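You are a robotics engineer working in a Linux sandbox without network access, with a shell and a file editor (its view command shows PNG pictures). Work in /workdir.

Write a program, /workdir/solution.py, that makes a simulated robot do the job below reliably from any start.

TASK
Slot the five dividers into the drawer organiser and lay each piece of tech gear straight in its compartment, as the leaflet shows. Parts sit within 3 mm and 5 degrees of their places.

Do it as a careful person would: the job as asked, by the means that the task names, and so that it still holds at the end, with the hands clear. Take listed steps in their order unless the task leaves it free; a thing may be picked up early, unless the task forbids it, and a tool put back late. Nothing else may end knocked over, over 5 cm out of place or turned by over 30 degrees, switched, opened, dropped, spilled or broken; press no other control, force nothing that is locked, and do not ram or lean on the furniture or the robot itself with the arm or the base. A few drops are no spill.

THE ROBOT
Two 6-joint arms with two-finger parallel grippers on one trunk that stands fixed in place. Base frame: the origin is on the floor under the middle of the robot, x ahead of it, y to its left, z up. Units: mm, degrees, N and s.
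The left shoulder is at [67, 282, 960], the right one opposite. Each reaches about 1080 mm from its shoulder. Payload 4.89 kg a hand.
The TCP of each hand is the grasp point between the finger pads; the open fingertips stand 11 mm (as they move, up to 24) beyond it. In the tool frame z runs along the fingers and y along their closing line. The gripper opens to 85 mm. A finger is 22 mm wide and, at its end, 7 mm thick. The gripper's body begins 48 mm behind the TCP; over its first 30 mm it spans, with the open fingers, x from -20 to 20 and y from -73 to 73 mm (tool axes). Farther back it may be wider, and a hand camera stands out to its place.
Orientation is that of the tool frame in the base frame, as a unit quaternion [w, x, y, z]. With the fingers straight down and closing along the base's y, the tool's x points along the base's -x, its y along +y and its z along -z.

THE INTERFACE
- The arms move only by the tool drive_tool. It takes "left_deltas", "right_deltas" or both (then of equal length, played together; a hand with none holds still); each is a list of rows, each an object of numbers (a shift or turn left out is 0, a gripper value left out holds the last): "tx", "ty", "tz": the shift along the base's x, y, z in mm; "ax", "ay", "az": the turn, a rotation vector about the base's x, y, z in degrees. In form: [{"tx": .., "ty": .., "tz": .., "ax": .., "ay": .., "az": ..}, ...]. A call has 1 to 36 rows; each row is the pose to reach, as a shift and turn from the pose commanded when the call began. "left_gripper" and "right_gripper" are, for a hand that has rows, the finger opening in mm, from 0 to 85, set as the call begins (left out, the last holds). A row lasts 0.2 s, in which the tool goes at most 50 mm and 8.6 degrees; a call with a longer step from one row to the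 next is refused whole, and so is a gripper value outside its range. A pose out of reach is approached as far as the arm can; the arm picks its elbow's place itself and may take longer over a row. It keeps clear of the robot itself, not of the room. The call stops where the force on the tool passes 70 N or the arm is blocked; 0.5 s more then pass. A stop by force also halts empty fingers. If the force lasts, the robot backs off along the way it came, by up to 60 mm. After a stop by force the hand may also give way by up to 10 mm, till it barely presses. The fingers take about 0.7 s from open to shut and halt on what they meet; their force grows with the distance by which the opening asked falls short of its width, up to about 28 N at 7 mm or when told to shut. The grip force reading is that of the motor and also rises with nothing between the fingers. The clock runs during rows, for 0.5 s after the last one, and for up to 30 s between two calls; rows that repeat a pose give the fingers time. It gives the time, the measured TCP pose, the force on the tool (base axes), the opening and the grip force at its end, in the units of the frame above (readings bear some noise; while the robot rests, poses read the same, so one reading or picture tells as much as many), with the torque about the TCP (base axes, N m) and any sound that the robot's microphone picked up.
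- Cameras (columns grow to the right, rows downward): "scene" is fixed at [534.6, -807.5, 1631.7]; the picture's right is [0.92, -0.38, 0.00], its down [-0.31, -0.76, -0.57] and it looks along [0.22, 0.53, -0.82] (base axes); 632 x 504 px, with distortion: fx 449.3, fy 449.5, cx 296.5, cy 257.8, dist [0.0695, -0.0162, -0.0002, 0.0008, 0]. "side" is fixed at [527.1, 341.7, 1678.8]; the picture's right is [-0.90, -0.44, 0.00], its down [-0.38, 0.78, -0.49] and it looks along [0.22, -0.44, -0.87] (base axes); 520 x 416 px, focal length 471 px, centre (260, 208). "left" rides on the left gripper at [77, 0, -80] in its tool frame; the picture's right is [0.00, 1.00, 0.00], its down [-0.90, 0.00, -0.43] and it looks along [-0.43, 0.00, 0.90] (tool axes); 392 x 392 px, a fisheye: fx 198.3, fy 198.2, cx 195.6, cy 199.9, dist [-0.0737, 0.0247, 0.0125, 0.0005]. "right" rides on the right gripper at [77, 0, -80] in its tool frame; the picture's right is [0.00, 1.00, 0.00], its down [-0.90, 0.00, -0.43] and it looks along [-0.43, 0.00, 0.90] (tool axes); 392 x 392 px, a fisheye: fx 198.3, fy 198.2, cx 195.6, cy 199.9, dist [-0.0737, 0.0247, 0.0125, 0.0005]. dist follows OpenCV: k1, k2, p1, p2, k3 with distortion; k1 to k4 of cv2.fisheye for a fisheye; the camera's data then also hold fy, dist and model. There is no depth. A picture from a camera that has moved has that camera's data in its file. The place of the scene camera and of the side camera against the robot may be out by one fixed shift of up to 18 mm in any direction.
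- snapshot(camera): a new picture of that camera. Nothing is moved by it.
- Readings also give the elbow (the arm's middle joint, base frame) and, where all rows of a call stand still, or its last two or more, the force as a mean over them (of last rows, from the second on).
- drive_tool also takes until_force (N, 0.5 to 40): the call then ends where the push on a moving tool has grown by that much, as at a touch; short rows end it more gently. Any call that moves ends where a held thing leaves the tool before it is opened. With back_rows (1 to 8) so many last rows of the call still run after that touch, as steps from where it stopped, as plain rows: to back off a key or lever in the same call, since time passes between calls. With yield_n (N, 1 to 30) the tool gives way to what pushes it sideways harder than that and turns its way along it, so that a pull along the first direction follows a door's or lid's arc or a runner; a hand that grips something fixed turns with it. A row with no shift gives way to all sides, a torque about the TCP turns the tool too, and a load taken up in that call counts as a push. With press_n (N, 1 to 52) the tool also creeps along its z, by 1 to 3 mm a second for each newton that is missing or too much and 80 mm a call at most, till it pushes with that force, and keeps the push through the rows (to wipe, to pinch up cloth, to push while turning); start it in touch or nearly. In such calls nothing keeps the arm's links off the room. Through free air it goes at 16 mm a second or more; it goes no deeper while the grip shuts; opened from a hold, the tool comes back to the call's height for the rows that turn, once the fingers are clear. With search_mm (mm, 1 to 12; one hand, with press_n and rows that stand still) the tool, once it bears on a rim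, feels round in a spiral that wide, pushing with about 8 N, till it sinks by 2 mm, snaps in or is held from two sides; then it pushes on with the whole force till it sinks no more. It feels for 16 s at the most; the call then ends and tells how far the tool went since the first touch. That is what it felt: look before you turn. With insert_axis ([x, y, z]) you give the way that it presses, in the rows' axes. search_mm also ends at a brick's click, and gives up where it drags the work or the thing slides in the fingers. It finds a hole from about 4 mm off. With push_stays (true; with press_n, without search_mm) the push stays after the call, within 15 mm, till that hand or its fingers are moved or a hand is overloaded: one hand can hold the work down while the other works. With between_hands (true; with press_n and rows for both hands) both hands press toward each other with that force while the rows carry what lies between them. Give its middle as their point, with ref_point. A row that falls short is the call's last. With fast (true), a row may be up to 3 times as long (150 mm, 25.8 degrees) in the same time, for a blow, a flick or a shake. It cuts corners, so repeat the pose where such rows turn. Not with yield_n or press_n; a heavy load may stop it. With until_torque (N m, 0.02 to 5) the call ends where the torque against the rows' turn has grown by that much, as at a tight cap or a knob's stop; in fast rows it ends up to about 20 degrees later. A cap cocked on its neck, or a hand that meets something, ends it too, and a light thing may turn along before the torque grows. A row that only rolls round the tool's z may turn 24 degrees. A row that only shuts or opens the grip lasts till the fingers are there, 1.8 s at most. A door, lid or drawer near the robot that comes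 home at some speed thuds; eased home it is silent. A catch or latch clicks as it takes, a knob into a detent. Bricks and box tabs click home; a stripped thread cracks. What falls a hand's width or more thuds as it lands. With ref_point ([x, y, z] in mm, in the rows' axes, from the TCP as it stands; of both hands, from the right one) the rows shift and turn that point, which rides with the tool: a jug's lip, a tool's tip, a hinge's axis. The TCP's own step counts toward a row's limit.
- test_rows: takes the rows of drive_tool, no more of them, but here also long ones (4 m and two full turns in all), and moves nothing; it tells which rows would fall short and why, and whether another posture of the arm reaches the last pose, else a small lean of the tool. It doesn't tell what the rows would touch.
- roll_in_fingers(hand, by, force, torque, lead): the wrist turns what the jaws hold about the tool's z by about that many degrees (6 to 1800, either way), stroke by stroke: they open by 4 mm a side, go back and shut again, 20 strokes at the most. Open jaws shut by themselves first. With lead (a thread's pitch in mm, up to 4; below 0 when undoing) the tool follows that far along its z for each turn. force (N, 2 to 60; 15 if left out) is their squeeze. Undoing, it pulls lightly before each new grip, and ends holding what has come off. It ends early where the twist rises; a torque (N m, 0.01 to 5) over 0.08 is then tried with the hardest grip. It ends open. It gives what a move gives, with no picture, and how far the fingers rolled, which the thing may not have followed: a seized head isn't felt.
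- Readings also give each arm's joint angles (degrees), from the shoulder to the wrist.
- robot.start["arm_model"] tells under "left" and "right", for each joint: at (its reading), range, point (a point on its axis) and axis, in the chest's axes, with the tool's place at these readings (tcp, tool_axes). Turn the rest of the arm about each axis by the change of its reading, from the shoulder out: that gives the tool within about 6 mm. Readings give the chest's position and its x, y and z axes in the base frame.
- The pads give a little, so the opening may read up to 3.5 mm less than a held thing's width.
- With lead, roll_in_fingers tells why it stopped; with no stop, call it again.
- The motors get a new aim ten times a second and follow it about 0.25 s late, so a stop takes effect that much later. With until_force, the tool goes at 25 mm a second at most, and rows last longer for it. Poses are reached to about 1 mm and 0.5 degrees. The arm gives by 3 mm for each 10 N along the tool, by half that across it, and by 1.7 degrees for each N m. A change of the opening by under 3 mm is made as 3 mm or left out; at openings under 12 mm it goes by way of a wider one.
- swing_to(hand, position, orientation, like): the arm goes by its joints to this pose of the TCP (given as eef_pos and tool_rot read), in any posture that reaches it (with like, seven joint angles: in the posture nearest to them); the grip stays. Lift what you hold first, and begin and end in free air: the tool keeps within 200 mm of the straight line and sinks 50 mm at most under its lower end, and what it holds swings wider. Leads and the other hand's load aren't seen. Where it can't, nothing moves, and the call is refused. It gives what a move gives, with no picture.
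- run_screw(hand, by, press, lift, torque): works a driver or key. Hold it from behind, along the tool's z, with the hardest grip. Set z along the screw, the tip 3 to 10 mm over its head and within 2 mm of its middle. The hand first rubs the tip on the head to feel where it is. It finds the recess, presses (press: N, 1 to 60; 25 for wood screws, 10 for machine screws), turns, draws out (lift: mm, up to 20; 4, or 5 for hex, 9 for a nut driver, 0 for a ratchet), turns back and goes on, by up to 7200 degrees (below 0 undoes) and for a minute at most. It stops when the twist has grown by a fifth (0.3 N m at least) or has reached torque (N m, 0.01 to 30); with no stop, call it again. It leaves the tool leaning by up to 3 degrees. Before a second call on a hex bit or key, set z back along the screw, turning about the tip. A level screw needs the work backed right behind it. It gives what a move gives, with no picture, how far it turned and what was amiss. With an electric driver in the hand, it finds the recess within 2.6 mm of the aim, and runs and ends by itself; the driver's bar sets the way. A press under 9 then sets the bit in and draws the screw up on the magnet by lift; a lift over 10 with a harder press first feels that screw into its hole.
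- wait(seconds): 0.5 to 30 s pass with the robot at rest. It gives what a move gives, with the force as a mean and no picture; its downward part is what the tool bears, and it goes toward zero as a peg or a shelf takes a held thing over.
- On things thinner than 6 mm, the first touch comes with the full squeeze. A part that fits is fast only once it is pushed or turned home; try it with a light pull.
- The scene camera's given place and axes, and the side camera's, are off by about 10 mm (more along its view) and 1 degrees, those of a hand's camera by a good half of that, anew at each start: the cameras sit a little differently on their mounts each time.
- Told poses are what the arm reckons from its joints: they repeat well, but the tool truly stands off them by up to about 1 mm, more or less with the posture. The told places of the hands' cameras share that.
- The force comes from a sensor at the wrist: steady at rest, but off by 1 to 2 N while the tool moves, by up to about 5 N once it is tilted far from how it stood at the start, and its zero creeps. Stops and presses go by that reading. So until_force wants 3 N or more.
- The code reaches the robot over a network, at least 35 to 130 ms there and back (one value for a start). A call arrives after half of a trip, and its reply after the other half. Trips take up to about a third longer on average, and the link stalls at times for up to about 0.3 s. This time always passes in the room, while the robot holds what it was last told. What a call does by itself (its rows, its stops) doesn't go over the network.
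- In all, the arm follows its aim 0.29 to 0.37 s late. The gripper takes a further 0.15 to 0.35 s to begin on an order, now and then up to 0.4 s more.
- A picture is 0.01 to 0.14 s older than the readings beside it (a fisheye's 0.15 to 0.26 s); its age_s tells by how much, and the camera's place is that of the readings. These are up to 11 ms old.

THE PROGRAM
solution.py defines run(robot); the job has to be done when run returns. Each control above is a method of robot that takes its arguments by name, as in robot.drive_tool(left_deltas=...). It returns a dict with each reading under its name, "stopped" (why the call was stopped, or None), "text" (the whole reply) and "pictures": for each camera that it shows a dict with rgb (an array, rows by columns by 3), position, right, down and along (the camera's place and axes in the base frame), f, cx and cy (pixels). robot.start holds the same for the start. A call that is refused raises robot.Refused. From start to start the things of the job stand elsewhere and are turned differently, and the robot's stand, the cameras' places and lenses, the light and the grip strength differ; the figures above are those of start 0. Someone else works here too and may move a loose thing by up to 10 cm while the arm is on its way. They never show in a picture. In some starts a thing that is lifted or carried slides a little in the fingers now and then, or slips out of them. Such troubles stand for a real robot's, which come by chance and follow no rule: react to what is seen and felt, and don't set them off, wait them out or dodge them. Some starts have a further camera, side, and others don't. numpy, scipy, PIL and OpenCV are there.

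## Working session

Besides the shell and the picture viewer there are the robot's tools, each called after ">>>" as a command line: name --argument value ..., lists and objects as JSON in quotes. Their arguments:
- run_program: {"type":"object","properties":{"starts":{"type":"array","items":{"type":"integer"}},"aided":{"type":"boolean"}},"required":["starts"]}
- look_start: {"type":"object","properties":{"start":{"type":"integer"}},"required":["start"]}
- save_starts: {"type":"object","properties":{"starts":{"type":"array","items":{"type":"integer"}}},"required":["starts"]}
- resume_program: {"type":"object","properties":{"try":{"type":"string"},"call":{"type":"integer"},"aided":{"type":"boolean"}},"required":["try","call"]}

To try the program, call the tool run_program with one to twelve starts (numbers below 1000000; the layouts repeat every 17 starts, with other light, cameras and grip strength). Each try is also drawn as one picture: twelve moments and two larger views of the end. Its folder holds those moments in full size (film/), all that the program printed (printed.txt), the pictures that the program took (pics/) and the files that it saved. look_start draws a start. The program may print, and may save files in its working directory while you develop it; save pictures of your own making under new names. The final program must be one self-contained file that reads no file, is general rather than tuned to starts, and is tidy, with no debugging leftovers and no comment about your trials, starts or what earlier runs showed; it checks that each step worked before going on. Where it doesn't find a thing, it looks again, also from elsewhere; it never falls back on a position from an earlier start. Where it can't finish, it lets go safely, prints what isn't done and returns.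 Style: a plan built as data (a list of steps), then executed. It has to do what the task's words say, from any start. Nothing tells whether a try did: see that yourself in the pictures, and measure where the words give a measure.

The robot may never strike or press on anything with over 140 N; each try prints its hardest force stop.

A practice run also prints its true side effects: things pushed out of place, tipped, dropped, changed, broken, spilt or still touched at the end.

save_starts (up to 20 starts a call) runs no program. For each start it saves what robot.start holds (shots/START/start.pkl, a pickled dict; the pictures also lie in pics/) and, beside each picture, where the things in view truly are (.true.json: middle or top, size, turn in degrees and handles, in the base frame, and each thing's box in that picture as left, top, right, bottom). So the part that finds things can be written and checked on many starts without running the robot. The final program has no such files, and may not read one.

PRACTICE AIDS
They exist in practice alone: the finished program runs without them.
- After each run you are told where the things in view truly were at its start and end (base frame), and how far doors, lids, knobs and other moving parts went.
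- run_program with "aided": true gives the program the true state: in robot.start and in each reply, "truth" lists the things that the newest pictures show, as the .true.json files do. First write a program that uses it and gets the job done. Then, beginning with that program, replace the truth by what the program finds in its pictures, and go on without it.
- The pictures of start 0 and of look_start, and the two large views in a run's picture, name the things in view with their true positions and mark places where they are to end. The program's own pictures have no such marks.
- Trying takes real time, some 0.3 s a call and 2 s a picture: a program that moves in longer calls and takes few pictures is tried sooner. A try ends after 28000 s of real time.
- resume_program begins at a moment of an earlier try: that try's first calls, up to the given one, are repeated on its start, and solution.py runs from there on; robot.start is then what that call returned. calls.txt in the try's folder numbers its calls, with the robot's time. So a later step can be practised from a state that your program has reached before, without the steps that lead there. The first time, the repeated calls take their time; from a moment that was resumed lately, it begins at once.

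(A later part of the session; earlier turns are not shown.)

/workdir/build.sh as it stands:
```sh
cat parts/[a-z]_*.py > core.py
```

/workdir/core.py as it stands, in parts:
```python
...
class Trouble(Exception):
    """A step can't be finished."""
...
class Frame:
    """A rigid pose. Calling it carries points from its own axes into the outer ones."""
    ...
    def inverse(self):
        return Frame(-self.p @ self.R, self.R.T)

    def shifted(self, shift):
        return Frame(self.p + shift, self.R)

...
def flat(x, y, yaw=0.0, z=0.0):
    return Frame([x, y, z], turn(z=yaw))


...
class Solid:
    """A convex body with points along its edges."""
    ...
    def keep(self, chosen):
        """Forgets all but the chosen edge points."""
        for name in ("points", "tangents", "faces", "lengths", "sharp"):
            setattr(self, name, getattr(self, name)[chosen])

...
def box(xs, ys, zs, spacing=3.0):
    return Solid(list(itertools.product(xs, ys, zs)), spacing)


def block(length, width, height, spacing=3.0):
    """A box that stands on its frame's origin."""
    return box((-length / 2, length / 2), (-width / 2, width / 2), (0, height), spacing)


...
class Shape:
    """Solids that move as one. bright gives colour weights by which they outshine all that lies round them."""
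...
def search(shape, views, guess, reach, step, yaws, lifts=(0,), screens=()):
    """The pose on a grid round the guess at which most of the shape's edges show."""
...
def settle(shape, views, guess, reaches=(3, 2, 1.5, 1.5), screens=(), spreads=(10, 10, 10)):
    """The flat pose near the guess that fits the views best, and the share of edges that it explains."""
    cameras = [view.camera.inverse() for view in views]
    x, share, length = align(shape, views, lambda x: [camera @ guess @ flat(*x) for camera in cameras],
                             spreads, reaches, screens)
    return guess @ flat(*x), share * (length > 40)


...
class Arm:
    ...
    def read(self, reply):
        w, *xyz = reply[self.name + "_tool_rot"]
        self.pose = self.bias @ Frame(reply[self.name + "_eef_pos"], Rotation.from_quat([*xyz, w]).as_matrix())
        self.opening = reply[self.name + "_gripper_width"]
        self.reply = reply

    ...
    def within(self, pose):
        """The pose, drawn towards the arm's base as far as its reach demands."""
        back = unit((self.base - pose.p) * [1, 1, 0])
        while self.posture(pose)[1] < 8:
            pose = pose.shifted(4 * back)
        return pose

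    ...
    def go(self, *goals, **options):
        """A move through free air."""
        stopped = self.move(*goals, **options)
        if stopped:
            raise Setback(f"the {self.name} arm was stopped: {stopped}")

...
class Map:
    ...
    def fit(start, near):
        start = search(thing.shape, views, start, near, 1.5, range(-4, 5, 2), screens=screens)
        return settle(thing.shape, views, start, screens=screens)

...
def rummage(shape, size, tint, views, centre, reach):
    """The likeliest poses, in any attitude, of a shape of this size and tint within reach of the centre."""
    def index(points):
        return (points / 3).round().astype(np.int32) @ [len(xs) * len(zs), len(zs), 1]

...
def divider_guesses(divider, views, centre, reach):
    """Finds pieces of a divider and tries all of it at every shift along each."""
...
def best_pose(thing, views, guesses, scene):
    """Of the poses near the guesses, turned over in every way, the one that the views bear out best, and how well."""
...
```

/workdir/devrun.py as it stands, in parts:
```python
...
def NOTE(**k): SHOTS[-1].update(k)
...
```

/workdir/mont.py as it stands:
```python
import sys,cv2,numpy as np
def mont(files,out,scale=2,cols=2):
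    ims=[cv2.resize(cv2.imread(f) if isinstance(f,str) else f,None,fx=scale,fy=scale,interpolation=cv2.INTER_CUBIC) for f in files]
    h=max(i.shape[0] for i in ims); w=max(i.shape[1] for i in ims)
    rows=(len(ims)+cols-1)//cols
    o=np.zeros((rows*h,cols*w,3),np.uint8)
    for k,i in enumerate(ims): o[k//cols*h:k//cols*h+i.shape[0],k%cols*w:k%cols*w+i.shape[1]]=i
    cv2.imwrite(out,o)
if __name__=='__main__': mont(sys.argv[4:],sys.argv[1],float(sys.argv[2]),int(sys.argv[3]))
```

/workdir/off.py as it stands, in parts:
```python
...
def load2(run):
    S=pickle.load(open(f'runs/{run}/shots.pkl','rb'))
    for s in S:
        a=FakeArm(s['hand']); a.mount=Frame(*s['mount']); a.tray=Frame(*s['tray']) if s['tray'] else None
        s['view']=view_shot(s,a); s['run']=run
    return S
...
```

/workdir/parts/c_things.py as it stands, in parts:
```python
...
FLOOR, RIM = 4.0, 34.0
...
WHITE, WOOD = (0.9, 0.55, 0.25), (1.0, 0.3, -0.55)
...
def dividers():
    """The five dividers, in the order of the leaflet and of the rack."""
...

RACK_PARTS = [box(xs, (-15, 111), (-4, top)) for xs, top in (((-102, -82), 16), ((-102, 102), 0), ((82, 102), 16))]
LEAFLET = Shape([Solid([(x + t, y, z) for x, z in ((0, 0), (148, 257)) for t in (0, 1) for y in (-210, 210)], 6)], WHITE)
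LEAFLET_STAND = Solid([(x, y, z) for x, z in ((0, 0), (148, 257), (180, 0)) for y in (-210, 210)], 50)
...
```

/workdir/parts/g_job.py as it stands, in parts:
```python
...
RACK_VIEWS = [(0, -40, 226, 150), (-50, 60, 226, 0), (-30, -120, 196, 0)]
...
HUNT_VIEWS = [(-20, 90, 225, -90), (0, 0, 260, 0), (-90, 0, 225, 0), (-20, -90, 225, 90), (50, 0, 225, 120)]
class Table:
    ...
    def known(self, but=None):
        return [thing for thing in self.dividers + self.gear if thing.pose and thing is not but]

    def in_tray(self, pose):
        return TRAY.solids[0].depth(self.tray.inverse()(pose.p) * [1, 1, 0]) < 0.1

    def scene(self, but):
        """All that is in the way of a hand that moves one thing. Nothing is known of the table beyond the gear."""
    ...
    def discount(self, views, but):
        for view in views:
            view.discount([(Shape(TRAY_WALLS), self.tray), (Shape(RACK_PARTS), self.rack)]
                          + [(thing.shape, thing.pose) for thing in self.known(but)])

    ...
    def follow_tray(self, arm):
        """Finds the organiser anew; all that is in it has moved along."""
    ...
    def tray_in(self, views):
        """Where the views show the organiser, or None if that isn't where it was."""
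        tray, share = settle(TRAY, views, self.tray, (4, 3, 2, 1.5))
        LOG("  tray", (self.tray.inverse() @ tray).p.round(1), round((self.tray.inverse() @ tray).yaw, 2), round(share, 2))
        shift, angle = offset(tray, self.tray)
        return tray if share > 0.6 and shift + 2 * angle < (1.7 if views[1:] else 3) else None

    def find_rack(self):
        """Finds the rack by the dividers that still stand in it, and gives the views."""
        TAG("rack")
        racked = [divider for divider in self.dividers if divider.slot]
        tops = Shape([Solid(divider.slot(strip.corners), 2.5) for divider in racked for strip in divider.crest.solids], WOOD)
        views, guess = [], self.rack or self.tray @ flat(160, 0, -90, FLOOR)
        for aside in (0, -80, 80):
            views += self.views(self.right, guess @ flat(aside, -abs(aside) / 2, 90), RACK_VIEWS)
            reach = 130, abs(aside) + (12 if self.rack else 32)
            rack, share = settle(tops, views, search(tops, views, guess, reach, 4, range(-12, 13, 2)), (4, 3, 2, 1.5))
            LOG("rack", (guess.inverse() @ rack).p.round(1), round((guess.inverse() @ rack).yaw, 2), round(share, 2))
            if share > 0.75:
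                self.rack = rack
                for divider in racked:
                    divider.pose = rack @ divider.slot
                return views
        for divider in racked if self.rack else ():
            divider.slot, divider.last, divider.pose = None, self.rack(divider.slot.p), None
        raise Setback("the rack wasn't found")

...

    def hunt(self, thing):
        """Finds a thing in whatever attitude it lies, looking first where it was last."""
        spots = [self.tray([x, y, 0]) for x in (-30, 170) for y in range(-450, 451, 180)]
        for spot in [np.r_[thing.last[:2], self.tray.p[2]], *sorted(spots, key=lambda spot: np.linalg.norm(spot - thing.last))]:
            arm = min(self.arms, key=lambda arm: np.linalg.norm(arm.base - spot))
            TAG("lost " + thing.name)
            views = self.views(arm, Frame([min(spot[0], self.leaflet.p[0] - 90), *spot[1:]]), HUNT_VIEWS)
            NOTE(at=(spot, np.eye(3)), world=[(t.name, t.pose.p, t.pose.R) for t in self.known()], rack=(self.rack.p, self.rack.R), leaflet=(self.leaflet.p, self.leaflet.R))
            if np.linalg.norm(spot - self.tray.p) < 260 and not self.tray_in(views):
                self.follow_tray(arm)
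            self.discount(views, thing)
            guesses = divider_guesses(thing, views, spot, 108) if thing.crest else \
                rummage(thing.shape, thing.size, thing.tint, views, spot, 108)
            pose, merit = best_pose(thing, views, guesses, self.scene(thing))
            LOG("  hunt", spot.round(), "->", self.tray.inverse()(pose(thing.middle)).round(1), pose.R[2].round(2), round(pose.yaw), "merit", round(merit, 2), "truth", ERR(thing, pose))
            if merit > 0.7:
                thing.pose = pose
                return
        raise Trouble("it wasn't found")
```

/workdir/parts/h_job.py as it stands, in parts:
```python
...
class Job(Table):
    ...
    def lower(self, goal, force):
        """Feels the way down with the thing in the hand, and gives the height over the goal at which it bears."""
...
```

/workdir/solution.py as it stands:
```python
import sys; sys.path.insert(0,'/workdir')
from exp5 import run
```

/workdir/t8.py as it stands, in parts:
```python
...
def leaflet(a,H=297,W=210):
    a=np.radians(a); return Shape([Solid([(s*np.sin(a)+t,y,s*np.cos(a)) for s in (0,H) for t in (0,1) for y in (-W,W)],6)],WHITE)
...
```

```bash
cd /workdir && cat parts/h_job.py devrun.py; cat exp5.py; cat L.sh
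```

```text
# ---------------------------------------------------------------- the job

ATTEMPTS = 12


class Job(Table):
    """The steps that move things."""
    held = None     # the grasp by which the busy arm holds its load

    # ---- choosing the next move

    def free_spots(self, scene):
        """The roomiest spot on the table on each side of the organiser."""
        def merit(spot):
            return min(np.linalg.norm(edges - spot.p[:2], axis=1).min(), 110) - np.linalg.norm(spot.p - self.tray.p) / 20

        edges = np.vstack([frame(solid.points)[:, :2] for solid, frame in scene.obstacles])
        return [max((flat(x, self.tray.p[1] + side * y, 0, self.tray.p[2]) for x in range(680, 861, 15) for y in range(240, 391, 15)), key=merit)
                for side in (-1, 1)]

    def rests(self, thing, scene, turns):
        """The poses on the free spots, turned in these ways, in which the thing lies firmly and has room."""
        poses = [spot @ Frame(np.abs(axes[2]) @ thing.size / 2 * UP - axes @ thing.middle, axes)
                 for spot in self.free_spots(scene) for axes in turns if np.abs(axes[2]) @ thing.size < 45]
        return [pose for pose in poses if clearance(pose(thing.skin), scene.obstacles) > 8]

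    def anywhere(self, thing, scene):
        """(cost, pose) for every way to lay the thing down on the table; a divider lies flat there."""
        turns = [axes for axes in CUBE_TURNS if not thing.crest or axes[2, 1]]
        return sorted(((2 - 2 * pose.R[2, 2], pose) for pose in self.rests(thing, scene, turns)), key=lambda goal: goal[0])

    def choose(self, thing):
        """The best move towards the thing's place: straight there, by way of the table or the other hand, or None."""
        def cheapest(moves):
            return min(filter(None, moves), key=lambda move: move.cost, default=None)

        def carry(thing, grasps, goals):
            return cheapest(best_carry(arm, thing, grasps, goals, scene) for arm in self.arms)

        scene, upright = self.scene(thing), upright_grasps(thing)
        home = [(0, self.tray @ thing.place @ flat(0, 0, yaw)) for yaw in range(0, 360, thing.period)]
        move, goals = carry(thing, upright, home), home
        if not thing.crest and (not move or move.cost > 4):
            rests = self.rests(thing, scene, [turn(z=yaw) for yaw in range(0, 360, 90)])
            onwards = [(carry(replace(thing, pose=pose), upright, home), pose) for pose in rests]
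            goals = sorted(((onward.cost + 2.5, pose) for onward, pose in onwards if onward), key=lambda goal: goal[0])
            move = cheapest([move, carry(thing, upright, goals)])
        if move and (thing.upright or move.cost < 12):
            return move
        lying, spot = lying_grasps(thing), self.tray([0, 290, 0])
        exchanges = [best_exchange(giver, taker, thing, lying, goals, scene, spot) for giver, taker in (self.arms, self.arms[::-1])]
        return cheapest(exchanges) or move or carry(thing, lying, self.anywhere(thing, scene))

    # ---- handling one thing

    def grip(self, thing, grasp, tool):
        """Goes in along the fingers and closes them on the thing."""
        arm = grasp.arm
        thing.slot = None
        met = arm.feel(tool, 5) and arm.feel(tool, 11) and np.linalg.norm(arm.pose.p - tool.p) > 2
        if not met:
            arm.set_fingers(max(0, grasp.width - (4.5 if thing.soft else 10)))
        LOG("  closed", met, (arm.pose.p - tool.p).round(1), arm.opening, round(grasp.width, 1), arm.reply[arm.name + "_finger_force"])
        if met or not max(2, grasp.width - 4) < arm.opening < grasp.width + 3.5:
            thing.failures += (tool,)
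            arm.withdraw(grasp.opening)
            raise Setback("the fingers met something" if met else "the fingers didn't close on it")
        arm.load, self.held = grasp.hold.inverse()(thing.bulk.points), grasp

    def pick(self, thing, grasp, wary):
        """Lifts the thing; if wary, only after a last look has shown it still in its place."""
        arm, tool = grasp.arm, thing.pose @ grasp.take
        self.use(arm)
        self.travel(arm, arm.within(tool @ Frame([0, 0, 45 / tool.R[2, 2]])), opening=grasp.opening, rest=4)
        if wary:
            TAG("hover " + thing.name)
            pose, share = settle(thing.crest or thing.shape, [arm.look(self.tray)], thing.pose, (5, 4, 3, 2))
            LOG("  hover", (thing.pose.inverse() @ pose).p.round(1), round(offset(pose, thing.pose)[1], 1), round(share, 2))
            NOTE(pose=(thing.pose.p, thing.pose.R))
            if share < 0.45 or offset(pose, thing.pose)[0] > 5:
                raise Moved("it seems to have been moved")
        self.grip(thing, grasp, tool)
        way = max(thing.pose.R[:, 2], -thing.pose.R[:, 2], key=UP.dot)
        thing.pose = None
        arm.go(arm.within(tool.shifted(30 * (way if thing.crest and way[2] > 0.95 else UP))), speed=0.3, rest=0)

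    def hand_over(self, thing, move):
        first, second = move.grasps
        giver, taker, tool = first.arm, second.arm, move.meeting @ second.hold
        self.travel(giver, move.meeting @ first.hold, 100)
        try:
            self.travel(taker, tool @ Frame([0, 0, -160]), 120, opening=second.opening)
            taker.go(tool @ Frame([0, 0, -45]))
            self.grip(thing, second, tool)
        except Setback:
            taker.withdraw(second.opening, 110)
            self.park(taker)
            raise
        giver.withdraw(first.width + 20, 140)
        self.use(taker)

    def bring_over(self, thing, place):
        """Carries the thing over a place in the organiser, following that if it has moved. Gives the goal and the view."""
        arm = self.busy
        for last in (False, True):
            if leaving(self.held, arm, self.tray @ place, self.scene(thing)) == np.inf:
                raise Setback("the organiser has been moved out of reach")
            self.travel(arm, (self.tray @ place @ self.held.hold).shifted(42 * UP), rest=4)
            TAG("over " + thing.name)
            view = arm.look(self.tray)
            NOTE(hold=(self.held.hold.p, self.held.hold.R))
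            LOG("  over", ERR(thing, arm.pose @ self.held.hold.inverse()), (arm.pose.p - (self.tray @ place @ self.held.hold).p).round(1), rotvec(arm.pose.R @ (self.tray @ place @ self.held.hold).R.T).round(2))
            if last or self.tray_in([view]):
                return self.tray @ place, view
            self.follow_tray(arm)

    def lower(self, goal, force):
        """Feels the way down with the thing in the hand, and gives the height over the goal at which it bears."""
        arm, tool = self.busy, goal @ self.held.hold
        for _ in range(2):
            arm.feel(tool.shifted(-5 * UP), force)
            LOG("  down", (arm.pose.p - tool.p).round(1), arm.opening)
            if arm.pose.p[2] < tool.p[2] + 2.5:
                break
        return arm.pose.p[2] - tool.p[2]

    def release(self, thing, goal):
        self.busy.withdraw(max(self.held.width, self.busy.opening) + 3.5)
        thing.pose, thing.last = goal if goal.R[2, 2] > 0.99 else None, goal.p

    def set_down(self, thing, goal):
        """Lowers the thing in the hand onto the goal till it bears, and lets go."""
        if self.in_tray(goal):
            goal, _ = self.bring_over(thing, self.tray.inverse() @ goal)
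        else:
            self.travel(self.busy, (goal @ self.held.hold).shifted(42 * UP))
        if self.lower(goal, 4) > 9 and self.in_tray(goal):
            raise Setback("it doesn't go all the way down")
        self.release(thing, goal)

    def slot_in(self, divider, goal):
        """Slots the divider in one end after the other, shaking it a little so that each finds its gap."""
        def trace(steps, **options):
            """Each step: shift along, shift aside, height of the first end, height of the second."""
            self.busy.go(*[goal @ Frame([end * along, aside, (first + second) / 2],
                                        turn(y=end * np.degrees((second - first) / divider.size[0]))) @ self.held.hold
                           for along, aside, first, second in steps], rest=0, **options)

        place = self.tray.inverse() @ goal
        for end, play in ((1, 1.5), (-1, 2.2), (1, 3)):
            goal, view = self.bring_over(divider, place)
            shifts = [np.clip(settle(shape, [view], pose, (5, 4, 3, 2, 1.5), spreads=(3, 3, 0.001))[0].p - pose.p, -3, 3)
                      for shape, pose in ((TRAY, self.tray), (divider.crest, view.tool @ self.held.hold.inverse()))]
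            LOG("  shifts", (np.array(shifts) @ goal.R)[:, :2].round(1).tolist())
            goal = goal.shifted(shifts[0] - shifts[1])
            shake = [(play * swing, 27.5 - k * 0.9) for k, swing in enumerate((1, -1, 0.8, -0.6, 0.3, 0))]
            trace([(-play - 0.5, 0, 36, 40), (-play - 0.5, 0, 27.5, 38), (play, 0, 27.5, 37)]
                  + [(play, aside, height, 36) for aside, height in shake] + [(play, 0, 23, 28)]
                  + [(play / 2, aside, 23, height) for aside, height in shake], speed=0.035)
            if self.lower(goal, 6) < 2.5:
                self.release(divider, self.tray @ place)
                return self.follow_tray(self.busy)
            # A caught end has turned the divider in the fingers. Dabbing each end on the rim levels it.
            trace([(0, 0, 50, 50)] + [(along, 0, height, height) for along in (5, -5) for height in (50, 28.5, 50)], speed=0.1)
        raise Setback("it doesn't go all the way down")

    def rake(self, thing):
        """Draws a thing that the fingers can't get round to the middle of the room that it has."""
        def run(way):
            return next((d for d in range(1, 60) if clearance(skin + d * way, scene.obstacles) < min(gap, 0) - 0.3), 60)

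        scene, skin = self.scene(thing), thing.pose(thing.skin)
        gap, axes = clearance(skin, scene.obstacles), turn(z=(thing.pose @ thing.lying(thing.pose)[0]).yaw)
        shifts = [way * (run(way) - run(-way)) / 2 for way in (axes[:, 1], axes[:, 0])]
        for shift, arm in itertools.product(shifts, self.arms):
            tool = np.linalg.norm(shift) > 1.2 and rake_pose(arm, thing, shift, 0, scene)
            if tool:
                LOG("  rake", arm.name, shift.round(1), tool.p.round(1))
                self.use(arm)
                self.travel(arm, tool.shifted(10 * UP), opening=0, rest=4)
                arm.feel(tool.shifted(-4 * UP), 3)
                arm.go(arm.aim.shifted(-1.2 * UP), rest=0)
                arm.go(arm.aim.shifted(shift), speed=0.05)
                arm.withdraw(0)
                thing.pose, thing.last = None, thing.pose.p
                return
        raise Trouble("no way to take it was found")

    def advance(self, thing, wary):
        """Makes one move that brings the thing nearer to its place."""
        if thing.slot:
            self.find_rack()
        move = self.choose(thing)
        standing = move and thing.upright and not self.in_tray(thing.pose)
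        if standing and not thing.crest:
            self.sight(thing, move.grasps[0])
            move = self.choose(thing)
        if not move:
            return self.rake(thing)
        LOG(thing.name, [(g.arm.name, float(round(g.opening, 1)), np.round(np.hstack(split((pose @ g.take).R))).tolist(), g.take.p.round(1).tolist()) for g, pose in zip(move.grasps, (thing.pose, move.goal))], "cost", round(move.cost, 1), "to", self.tray.inverse()(move.goal.p).round(), move.goal.R[2].round(1))
        self.pick(thing, move.grasps[0], wary and standing)
        if move.meeting:
            self.hand_over(thing, move)
        inside = self.in_tray(move.goal)
        (self.slot_in if inside and thing.crest else self.set_down)(thing, move.goal)
        if inside:
            self.inspect(thing, self.busy)

    def recover(self, thing):
        """After a setback: lays on the table what is still held, lifts the hand and forgets how the thing lies."""
        arm, scene = self.busy, self.scene(thing)
        if arm.load is not None:
            with suppress(Setback):
                costs = [(cost + leaving(self.held, arm, goal, scene), goal) for cost, goal in self.anywhere(thing, scene)]
                cost, goal = min(costs, key=lambda way: way[0], default=(np.inf, None))
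                if cost < np.inf:
                    return self.set_down(thing, goal)
            self.let_go(arm)
        thing.pose, thing.last = None, thing.pose(thing.middle) if thing.pose else arm.pose.p
        arm.go(arm.within(arm.aim.at_height(max(arm.aim.p[2], TABLE + 140))))

    def let_go(self, arm):
        """Lowers what the hand holds till it bears on something, and lets go."""
        with suppress(Setback):
            if arm.load is not None:
                any(arm.feel(arm.aim.at_height(TABLE), 4) for _ in range(3))
                arm.withdraw(arm.opening + 4)

    def put_in(self, thing, check=False):
        """Moves the thing till it is seen to lie in its place; with check, it is first looked at afresh."""
        wary, enough = True, 0.9 if check or thing.crest else 0.75
        for attempt in range(ATTEMPTS):
            try:
                if not thing.pose and not thing.slot:
                    self.hunt(thing)
                elif check and attempt == 0 and self.in_tray(thing.pose):
                    self.inspect(thing, self.right)
                miss = self.miss(thing)
                if miss < enough:
                    return
                enough = min(enough + 0.1 * (miss < 2), 0.95)
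                self.advance(thing, wary)
                wary = True
            except Setback as setback:
                print(f"{thing.name}: {setback}")
                LOG("  SETBACK", setback)
                wary = not isinstance(setback, Moved)
                self.recover(thing)
        raise Trouble("too many attempts have failed")

    def stand_back(self):
        for arm in self.arms:
            self.let_go(arm)
            with suppress(Setback):
                self.park(arm)


def plan(job):
    """The steps, each as (what it does, whether the later ones need it, method, arguments)."""
    return [
        ("calibrate the right hand", True, job.take_bearings, job.right),
        ("find the dividers", True, job.find_leaflet),
        ("find the gear on the right", True, job.survey, job.right, SURVEY_VIEWS),
        ("calibrate the left hand", True, job.take_bearings, job.left),
        ("find the gear on the left", True, job.survey, job.left, SURVEY_VIEWS),
        *[("look again for missing gear", False, job.survey, arm, SECOND_SURVEY_VIEWS) for arm in job.arms[::-1]],
        *[(f"slot in {thing.name}", True, job.put_in, thing) for thing in job.dividers],
        *[(f"lay in the {thing.name}", False, job.put_in, thing) for thing in job.gear],
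        *[(f"check the {thing.name}", False, job.put_in, thing, True) for thing in job.gear],
    ]


def run(robot):
    job = Job(robot)
    for what, needed, step, *arguments in plan(job):
        try:
            step(*arguments)
        except (Trouble, robot.Refused) as trouble:
            print(f"Couldn't {what}: {trouble}")
            LOG("  GAVE UP", what, trouble)
            if needed:
                break
            job.stand_back()
    job.stand_back()
    undone = [thing.name for thing in job.dividers + job.gear if job.miss(thing) > 1]
    print("Not in place: " + ", ".join(undone) if undone else "All is in place.")
"""dev wrapper: logs, tags, view metadata, forced drops for testing the recovery"""
import core, pickle, numpy as np, traceback, time, json, os
np.set_printoptions(suppress=True, linewidth=200)
STATE=dict(tag='',t=0,truth=None,calls=0); SHOTS=[]
def LOG(*a,level=1): print(f"[{STATE['calls']}]",*a,file=open('log.txt' if level==1 else 'log2.txt','a'))
KEY={'green carton':'green','white carton':'white','mouse':'mouse','battery case':'orange','phone clamp':'clamp','card safe':'yellow','action camera':'camera','power bank':'purple','tripod':'tripod','microphone':'shotgun'}
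def TRUE(thing,near):
    key=KEY.get(thing.name) or thing.name[:-2]
    c=[t for t in STATE['truth'] or [] if key in t['name'] and (thing.name in KEY or thing.crest)]
    return min(c,key=lambda t:np.linalg.norm(t['centre']-near)) if c else None
def ERR(thing,pose,limit=None):
    c=pose([-3*(thing.name=='tripod'),0,thing.size[2]/2]); t=TRUE(thing,c)
    if not t: return None
    e=((t['centre']-c)@pose.R).round(1); y=core.wrap(t['yaw']-pose.yaw,thing.period if thing.name!='action camera' else 180)
    if limit: return f"{thing.name} {e} {y:.0f}" if np.abs(e).max()>limit or abs(y)>limit else 0
    return f"{e} {y:.0f}"+(f" tilt {t['tilt']} vs {np.degrees(np.arccos(np.clip(pose.R[2,2],-1,1))):.0f}" if t.get('tilt') else '')
def MISS(thing):
    o=[t for t in STATE['truth'] or [] if 'organiser' in t['name']]
    if not o: return None
    return ERR(thing,core.flat(*o[0]['centre'][:2],STATE['job'].tray.yaw,740)@thing.place)
def TAG(t): STATE['tag']=t
def NOTE(**k): SHOTS[-1].update(k)
core.LOG,core.TAG,core.NOTE,core.ERR,core.MISS=LOG,TAG,NOTE,ERR,MISS
class Spy:
    def __init__(s,r): s.r=r; s.start=r.start; s.Refused=r.Refused; STATE['truth']=r.start.get('truth')
    def __getattr__(s,n):
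        f=getattr(s.r,n)
        def g(*a,**k):
            rep=f(*a,**k); STATE['calls']+=1; STATE['t']=rep.get('t',STATE['t'])
            if rep.get('truth'): STATE['truth']=rep['truth']
            if n=='snapshot': STATE['pic']=rep['pictures'][k['camera']]; STATE['ptruth']=rep.get('truth')
            if rep.get('stopped') and "row's line" not in rep['stopped']: LOG('   STOP',rep['stopped'][:200])
            for l in rep.get('text','').split('\n'):
                if any(w in l.lower() for w in ('sound','heard','short')) and 'divider' not in l: LOG('   TEXT',l[:200])
            return rep
        return g
_look=core.Arm.look
def look(a,tray):
    v=_look(a,tray)
    SHOTS.append(dict(hand=a.name,tag=STATE['tag'],call=STATE['calls'],pic=STATE['pic'],p=a.pose.p,R=a.pose.R,w=a.opening,truth=STATE['ptruth'],mount=(a.mount.p,a.mount.R),bias=(a.bias.p,a.bias.R),tray=(tray.p,tray.R) if tray else None))
    return v
core.Arm.look=look
_init=core.Table.__init__
def init(job,robot): _init(job,robot); STATE['job']=job
core.Table.__init__=init
CFG=json.load(open('/workdir/chaos.json')) if os.path.exists('/workdir/chaos.json') else {}
RNG=np.random.default_rng()
def chaos(real):
  def f(job,thing,goal):
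    """test only: lets go of the thing somewhere on the way"""
    n=STATE.setdefault('drops',{}); grasp=job.held; arm=grasp.arm
    if n.get(thing.name,0)<CFG.get('each',1) and RNG.random()<CFG.get('dividers' if thing.crest else 'gear',0):
        n[thing.name]=n.get(thing.name,0)+1
        end=(goal@grasp.hold).shifted(52*core.UP); start=arm.aim.at_height(end.p[2]); rows=arm.line(start,end,.7)
        k=int(len(rows)*min(1.0,RNG.uniform(CFG.get('from',0.15),CFG.get('to',1.1)))); k=max(k,1)
        job.travel(arm,rows[k-1]); LOG('  CHAOS drop at',k,'of',len(rows))
        arm.load=None
        arm.drive(rows[k:k+2]+[rows[min(k+1,len(rows)-1)]]*5,min(85,grasp.width+22))
        raise core.Setback('it slipped out of the fingers')
    return real(job,thing,goal)
  return f
core.Job.set_down=chaos(core.Job.set_down); core.Job.slot_in=chaos(core.Job.slot_in)
def run(robot,main=None):
    t=time.process_time()
    try: (main or core.run)(Spy(robot))
    except Exception: print(traceback.format_exc()); LOG(traceback.format_exc())
    LOG('end, cpu',round(time.process_time()-t),'pictures',len(SHOTS),'t',STATE['t'])
    pickle.dump(SHOTS,open('shots.pkl','wb'))
import devrun, core
from core import *
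def main(robot):
    J=Job(robot); a=J.right; J.take_bearings(a); J.find_leaflet()
    for th in J.dividers: J.put_in(th)
    J.stand_back()
def run(robot): devrun.run(robot,main)
#!/bin/sh
# usage: L.sh run from to
cut -c1-${W:-170} runs/$1/log.txt | awk -F'[][]' -v a=${2:-0} -v b=${3:-99999} '$2>=a && $2<=b' | sed 's/  */ /g; s/\[ /[/g; s/ \]/]/g; s/\.0,/,/g' | grep -v -E "${X:-^$}"
```

```bash
cd /workdir && cat t25.py; echo ------; cat t26.py; echo -----; cat off.py
```

```text
from off import *
sets=[]
for run in ('020_start12','020_start4','020_start6','020_start9'):
    S=load2(run); R=[s for s in S if s['tag']=='rack']
    first=R[:3]; D=dividers()
    tops=Shape([Solid(d.slot(st.corners),2.5) for d in D for st in d.crest.solids],WOOD)
    t=truth_of(first[0],D[0],np.array([800,-200,758])); tray=first[0]['view'].tray
    rack,sh=settle(tops,[s['view'] for s in first],flat(*t['centre'][:2],t['yaw'],tray.p[2]+4),(4,3,2,1.5))
    sets.append((rack,[s['view'] for s in (R[-3:] if run!='020_start12' else R[-9:-6])],R))
def comb(x0,x1,top,y0,y1,gap):
    ys=[y0,*(24*k+s*gap for k in range(5) for s in (-1,1)),y1]
    return Shape([box((s*x0,s*x1),yy,(top-.05,top),2.5) for s in (-1,1) for yy in zip(ys[::2],ys[1::2])],WOOD)
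def score(p):
    sh=comb(*p); out=[]
    for rack,V,_ in sets:
        q,s=settle(sh,V,rack,(3,2,1.5),[(dividers()[4].bulk,rack@flat(0,96))]); out.append((s,rack.inverse()@q))
    return out
def cost(p):
    sh=comb(*p); tot=0
    for rack,V,_ in sets:
        q,_=settle(sh,V,rack,(3,2),[(dividers()[4].bulk,rack@flat(0,96))])
        for v in V:
            pts,found,n,l,tr,_=match_edges(v,sh,v.camera.inverse()@q,2,[(dividers()[4].bulk,rack@flat(0,96))])
            m=((v.pixels(q(pts))-found)*n).sum(1); tot+=np.mean(tr*np.exp(-m**2/.5))
    return -tot
p=np.array([83,101,14,-10,106,2.5]); best=cost(p)
for step in (2,1,.5):
    imp=True
    while imp:
        imp=False
        for i in range(6):
            for s in (-1,1):
                q=p.copy(); q[i]+=s*step*(.4 if i==5 else 1); c=cost(q)
                if c<best: best,p,imp=c,q,True
    print(p,best)
for s,e in score(p): print(round(s,2),e.p.round(1),round(e.yaw,2))
rack,V,_=sets[0]
cv2.imwrite('v1.png',np.vstack([ortho(v,rack@flat(0,48),(130,75),4,p[2]) for v in V[:2]]))
------
from off import *
S=load2('020_start4'); R=[s for s in S if s['tag']=='rack']; D=dividers()
tops=Shape([Solid(d.slot(st.corners),2.5) for d in D for st in d.crest.solids],WOOD)
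t=truth_of(R[0],D[0],np.array([800,-200,758])); tray=R[0]['view'].tray
rack,sh=settle(tops,[s['view'] for s in R[:3]],flat(*t['centre'][:2],t['yaw'],tray.p[2]+4),(4,3,2,1.5))
def comb(x0,x1,top,y0,y1,gap):
    ys=[y0,*(24*k+s*gap for k in range(5) for s in (-1,1)),y1]
    return Shape([box((s*x0,s*x1),yy,(top-.05,top),2.5) for s in (-1,1) for yy in zip(ys[::2],ys[1::2])],WOOD)
rack=rack@flat(-.4,-1.4,-.37)
cv2.imwrite('v1.png',np.hstack([draw(s['view'],[(comb(85,105,6.5,-8,108,2.3),rack)],5,(rack([sx*90,40,5]),65)) for s,sx in zip(R[-3:],(1,1,-1))]))
-----
"""offline helpers"""
from core import *
import core
core.LOG=lambda *a,**k: None
import pickle,json,glob,time
from mont import mont
class FakeArm:
    def __init__(s,name='right'): s.name=name; s.mount=Frame(); s.pose=Frame(); s.opening=85; s.bias=Frame(); s.tray=None
def view_file(f,arm=None,opening=85):
    arm=arm or FakeArm()
    d=json.load(open(f[:-4]+'.json')); d['rgb']=cv2.imread(f)[:,:,::-1].copy()
    v=View(d,arm,arm.tray); v.tool=v.told@CAMERA_IN_TOOL.inverse(); v.opening=opening
    return v
def view_shot(s,arm):
    arm.pose=Frame(s['p'],s['R']); arm.opening=s['w']; arm.bias=Frame(*s.get('bias',())); v=View(s['pic'],arm,arm.tray); v.arm=arm; return v
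def draw(v,things,scale=3,crop=None,screens=()):
    im=cv2.resize(np.clip(v.rgb,0,255).astype(np.uint8)[:,:,::-1],None,fx=scale,fy=scale,interpolation=cv2.INTER_CUBIC)
    for k,(sh,fr) in enumerate(things):
        _,px,_,_=v.edges(sh,v.camera.inverse()@fr,screens)
        for p in px: cv2.circle(im,tuple(((p+.5)*scale*16-8).astype(int).tolist()),12,[(0,0,255),(0,255,0),(255,0,0),(0,255,255),(255,0,255)][k%5],-1,cv2.LINE_AA,4)
    if crop is not None:
        c=(v.pixels(np.array(crop[0],float))*scale).astype(int); r=int(crop[1]*scale)
        im=cv2.copyMakeBorder(im,1500,1500,1500,1500,cv2.BORDER_CONSTANT)[c[1]+1500-r:c[1]+1500+r,c[0]+1500-r:c[0]+1500+r]
    return im
def load(run):
    S=pickle.load(open(f'runs/{run}/shots.pkl','rb')); arms={}
    for s in S:
        a=arms.setdefault(s['hand'],FakeArm(s['hand'])); a.mount=Frame(*s['mount']); a.tray=Frame(*s['tray'])
        s['view']=view_shot(s,a)
    return S
def bgr(v): return np.clip(v.rgb,0,255).astype(np.uint8)[:,:,::-1]
def ortho(v,fr,half=(60,40),res=4,z=0):
    """rectified picture, local x to the right, local y up"""
    xs=np.arange(-half[0],half[0],1/res); ys=np.arange(half[1],-half[1],-1/res)
    X,Y=np.meshgrid(xs,ys); P=fr(np.stack([X,Y,np.full_like(X,z)],-1))
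    return np.clip(lookup(v.rgb,v.pixels(P),cv2.INTER_CUBIC),0,255).astype(np.uint8)[:,:,::-1].copy()
RUNS=['008_start1','008_start3','009_start0','009_start7','009_start8','009_start11','009_start14']
def tpose(s,key):
    t=[t for t in s['truth'] if key in t['name']][0]
    return flat(*t['centre'][:2],t['yaw'],s['tray'][0][2]),t['size']
def grid(im,half,res):
    for x in range(-int(half[0])//10*10,int(half[0]),10):
        for y in range(-int(half[1])//10*10,int(half[1]),10):
            cv2.circle(im,(int((x+half[0])*res),int((half[1]-y)*res)),2 if x==0 and y==0 else 1,(0,255,255),-1)
    return im
KEY={'green carton':'green','white carton':'white','mouse':'mouse','battery case':'orange','phone clamp':'clamp','card safe':'yellow','action camera':'camera','power bank':'purple','tripod':'tripod','microphone':'shotgun'}
def load2(run):
    S=pickle.load(open(f'runs/{run}/shots.pkl','rb'))
    for s in S:
        a=FakeArm(s['hand']); a.mount=Frame(*s['mount']); a.tray=Frame(*s['tray']) if s['tray'] else None
        s['view']=view_shot(s,a); s['run']=run
    return S
def truth_of(s,th,near=None):
    key=KEY.get(th.name) or th.name[:-2]; c=[t for t in s['truth'] or [] if key in t['name']]
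    if not c: return None
    return min(c,key=lambda t:np.linalg.norm(t['centre']-(s['p'] if near is None else near)))
def true_frame(t,th,z=None):
    return flat(*t['centre'][:2],t['yaw'],t['foot_top_z'][0] if z is None else z)@flat(3*(th.name=='tripod'),0)
def groups(S,kind,name):
    """runs of consecutive shots with that tag"""
    out=[]; last=-9
    for k,s in enumerate(S):
        if s['tag']==f'{kind} {name}':
            if k!=last+1: out.append([])
            out[-1].append(s); s['k']=k; last=k
    return out
```

```bash
cd /workdir && python - <<'E'
import re
p='parts/c_things.py'; s=open(p).read()
s=s.replace('''RACK_PARTS = [box(xs, (-15, 111), (-4, top)) for xs, top in (((-102, -82), 16), ((-102, 102), 0), ((82, 102), 16))]
''','''def rack_shape(racked):
    """The tops of the rack's teeth and of the dividers in it, whose sides serve only to hide things."""
    ends = [-8, *(24 * k + side for k in range(5) for side in (-2.3, 2.3)), 106]
    teeth = [box(xs, ys, (6.45, 6.5), 2.5) for xs in ((-105, -85), (85, 105)) for ys in zip(ends[::2], ends[1::2])]
    tops = [Solid(divider.slot(strip.corners), 2.5) for divider in racked for strip in divider.crest.solids]
    sides = [Solid(divider.slot(block(divider.size[0], 3, 27).corners)) for divider in racked]
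    for side in sides:
        side.keep(slice(0))
    return Shape(teeth + tops + sides, WOOD, inner_edges=True)


RACK_PARTS = [box(xs, (-12, 110), (-4, top)) for xs, top in (((-105, -85), 8), ((-105, 105), 0), ((85, 105), 8))]
''')
open(p,'w').write(s)
E
sh build.sh
cat > t27.py <<'E'
from off import *
for run in ('020_start12','020_start4','020_start6','020_start9'):
    S=load2(run); R=[s for s in S if s['tag']=='rack']
    D=dividers(); tray=R[0]['view'].tray
    rack=None
    for g in range(0,len(R),3):
        V=[s['view'] for s in R[g:g+3]]
        T=[t for t in R[g]['truth'] if 'divider' in t['name'] and t['centre'][0]>tray.p[0]+125 and not t.get('tilt')]
        n=len(T)
        if not n: continue
        t=min(T,key=lambda t:t['centre'][0]); racked=D[5-n:]
        true=flat(*t['centre'][:2],t['yaw'],tray.p[2]+4)@racked[0].slot.inverse()
        guess=rack or tray@flat(160,0,-90,FLOOR)
        t0=time.time()
        sh=rack_shape(racked)
        q,share=settle(sh,V,search(sh,V,guess@flat(11,7,2),(130,32),4,range(-12,13,2)),(4,3,2,1.5))
        alt=[settle(sh,V,q@flat(0,d),(4,3,2,1.5))[1] for d in (-24,24)]
        e=true.inverse()@q
        print(run,g,n,round(share,2),np.round(alt,2),(true@racked[0].slot).inverse()((q@racked[0].slot).p).round(1),round(e.yaw,1),round(time.time()-t0,1))
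        rack=q
E
python t27.py
```

```text
020_start12 0 5 0.9 [0.67 0.73] [-0.1  0.4  0. ] 0.0 2.3
020_start12 3 5 0.9 [0.66 0.73] [-0.1  0.4  0. ] 0.1 2.3
020_start12 6 4 0.9 [0.6  0.64] [-0.3  1.1  0. ] 0.0 1.8
020_start12 9 3 0.91 [0.62 0.66] [-0.3  0.4  0. ] -0.0 1.3
020_start12 12 2 0.89 [0.52 0.58] [-0.3  0.   0. ] 0.1 1.1
020_start12 15 1 0.87 [0.44 0.52] [-0.3 -0.1  0. ] 0.0 0.9
020_start12 18 1 0.86 [0.49 0.61] [-0.2  0.2  0. ] 0.0 0.9
020_start12 21 1 0.83 [0.5  0.63] [-0.3  0.1  0. ] 0.0 1.0
020_start4 0 5 0.94 [0.69 0.73] [ 1.3 -0.2  0. ] -0.1 2.3
020_start4 3 5 0.94 [0.69 0.73] [ 1.3 -0.2  0. ] -0.0 2.3
020_start4 6 4 0.94 [0.62 0.64] [ 1.2 -0.2  0. ] -0.0 1.8
020_start4 9 3 0.95 [0.63 0.67] [ 1.  -0.2  0. ] -0.0 1.3
020_start4 12 2 0.95 [0.55 0.59] [1.1 0.3 0. ] -0.1 1.1
020_start4 15 1 0.95 [0.47 0.5 ] [ 0.5 -0.5  0. ] -0.4 0.9
020_start6 0 5 0.94 [0.7  0.74] [-0.4 -0.6  0. ] 0.5 2.3
020_start6 3 5 0.93 [0.69 0.73] [-0.2 -0.7  0. ] 0.5 2.3
020_start6 6 4 0.94 [0.63 0.65] [-0.3 -0.6  0. ] 0.4 1.7
020_start6 9 3 0.95 [0.64 0.69] [-0.4 -0.9  0. ] 0.5 1.3
020_start6 12 2 0.95 [0.57 0.6 ] [-0.6 -0.5  0. ] -0.4 1.1
020_start6 15 1 0.97 [0.44 0.5 ] [-0.4 -1.1  0. ] -0.5 0.9
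020_start9 0 5 0.93 [0.72 0.74] [-1.  -0.8  0. ] -0.3 2.3
020_start9 3 5 0.93 [0.72 0.74] [-1.1 -0.8  0. ] -0.3 2.3
020_start9 6 4 0.94 [0.65 0.66] [-0.8 -0.8  0. ] -0.4 1.7
020_start9 9 3 0.94 [0.65 0.68] [-1.6 -0.5  0. ] -0.4 1.3
020_start9 12 2 0.94 [0.57 0.58] [-1.3 -1.2  0. ] -0.4 1.1
020_start9 15 1 0.94 [0.49 0.52] [-1.6 -0.2  0. ] 0.4 0.9
```

```bash
cd /workdir && python - <<'E'
p='parts/g_job.py'; s=open(p).read()
old=s[s.index('    def find_rack(self):'):s.index('        for divider in racked if self.rack else ():')]
new='''    def find_rack(self):
        """Finds the rack with the dividers that still stand in it, and gives the views."""
        TAG("rack")
        racked = [divider for divider in self.dividers if divider.slot]
        shape, views, guess = rack_shape(racked), [], self.rack or self.tray @ flat(160, 0, -90, FLOOR)
        for aside, enough in ((0, 0.78), (-80, 0.72), (80, 0.62)):
            views += self.views(self.right, guess @ flat(aside, -abs(aside) / 2, 90), RACK_VIEWS)
            rack = search(shape, views, guess, (130, abs(aside) + 52), 4, range(-12, 13, 2))
            rack, share = settle(shape, views, rack, (4, 3, 2, 1.5))
            LOG("rack", (guess.inverse() @ rack).p.round(1), round((guess.inverse() @ rack).yaw, 2), round(share, 2))
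            if share > enough:
                self.rack = rack
                for divider in racked:
                    divider.pose = rack @ divider.slot
                return views
'''
s=s.replace(old,new)
old=s[s.index('    def hunt(self, thing):'):]
new='''    def hunt(self, thing):
        """Finds a thing in whatever attitude it lies, looking first where it was last."""
        spots = [self.tray([x, y, 0]) for x in (-30, 170) for y in range(-450, 451, 180)]
        found = []
        for spot in [np.r_[thing.last[:2], self.tray.p[2]], *sorted(spots, key=lambda spot: np.linalg.norm(spot - thing.last))]:
            arm = min(self.arms, key=lambda arm: np.linalg.norm(arm.base - spot))
            TAG("lost " + thing.name)
            views = self.views(arm, Frame([min(spot[0], self.leaflet.p[0] - 90), *spot[1:]]), HUNT_VIEWS)
            NOTE(at=(spot, np.eye(3)), world=[(t.name, t.pose.p, t.pose.R) for t in self.known()], rack=(self.rack.p, self.rack.R), leaflet=(self.leaflet.p, self.leaflet.R))
            if np.linalg.norm(spot - self.tray.p) < 260 and not self.tray_in(views):
                self.follow_tray(arm)
            self.discount(views, thing)
            guesses = divider_guesses(thing, views, spot, 108) if thing.crest else \\
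                rummage(thing.shape, thing.size, thing.tint, views, spot, 108)
            found.append(best_pose(thing, views, guesses, self.scene(thing)))
            LOG("  hunt", spot.round(), "->", self.tray.inverse()(found[-1][0](thing.middle)).round(1), found[-1][0].R[2].round(2), round(found[-1][0].yaw), "merit", round(found[-1][1], 2), "truth", ERR(thing, found[-1][0]))
            pose, merit = max(found, key=lambda fit: fit[1])
            if merit > 0.92 - 0.018 * len(found):
                thing.pose = pose
                return
        raise Trouble("it wasn't found")
'''
s=s.replace(old,new)
open(p,'w').write(s)
p='parts/h_job.py'; s=open(p).read()
s=s.replace('''        thing.pose = None
        arm.go(arm.within(tool.shifted(30''','''        thing.pose = thing.last = None
        arm.go(arm.within(tool.shifted(30''')
s=s.replace('''        if self.lower(goal, 4) > 9 and self.in_tray(goal):''','''        if self.lower(goal, 4) > 14 and self.in_tray(goal):''')
s=s.replace('''            if self.lower(goal, 6) < 2.5:''','''            if self.lower(goal, 6) < 11:''')
s=s.replace('''        thing.pose, thing.last = None, thing.pose(thing.middle) if thing.pose else arm.pose.p
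''','''        if thing.pose:
            thing.pose, thing.last = None, thing.pose(thing.middle)
        elif thing.last is None:
            thing.last = arm.pose.p
''')
s=s.replace("\n\n\n# ---------------------------------------------------------------- the job","\n\n# ---------------------------------------------------------------- the job")
open(p,'w').write(s)
E
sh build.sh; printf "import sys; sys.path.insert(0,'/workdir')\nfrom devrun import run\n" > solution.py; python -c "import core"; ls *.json
```

```text
chaos_off.json
```

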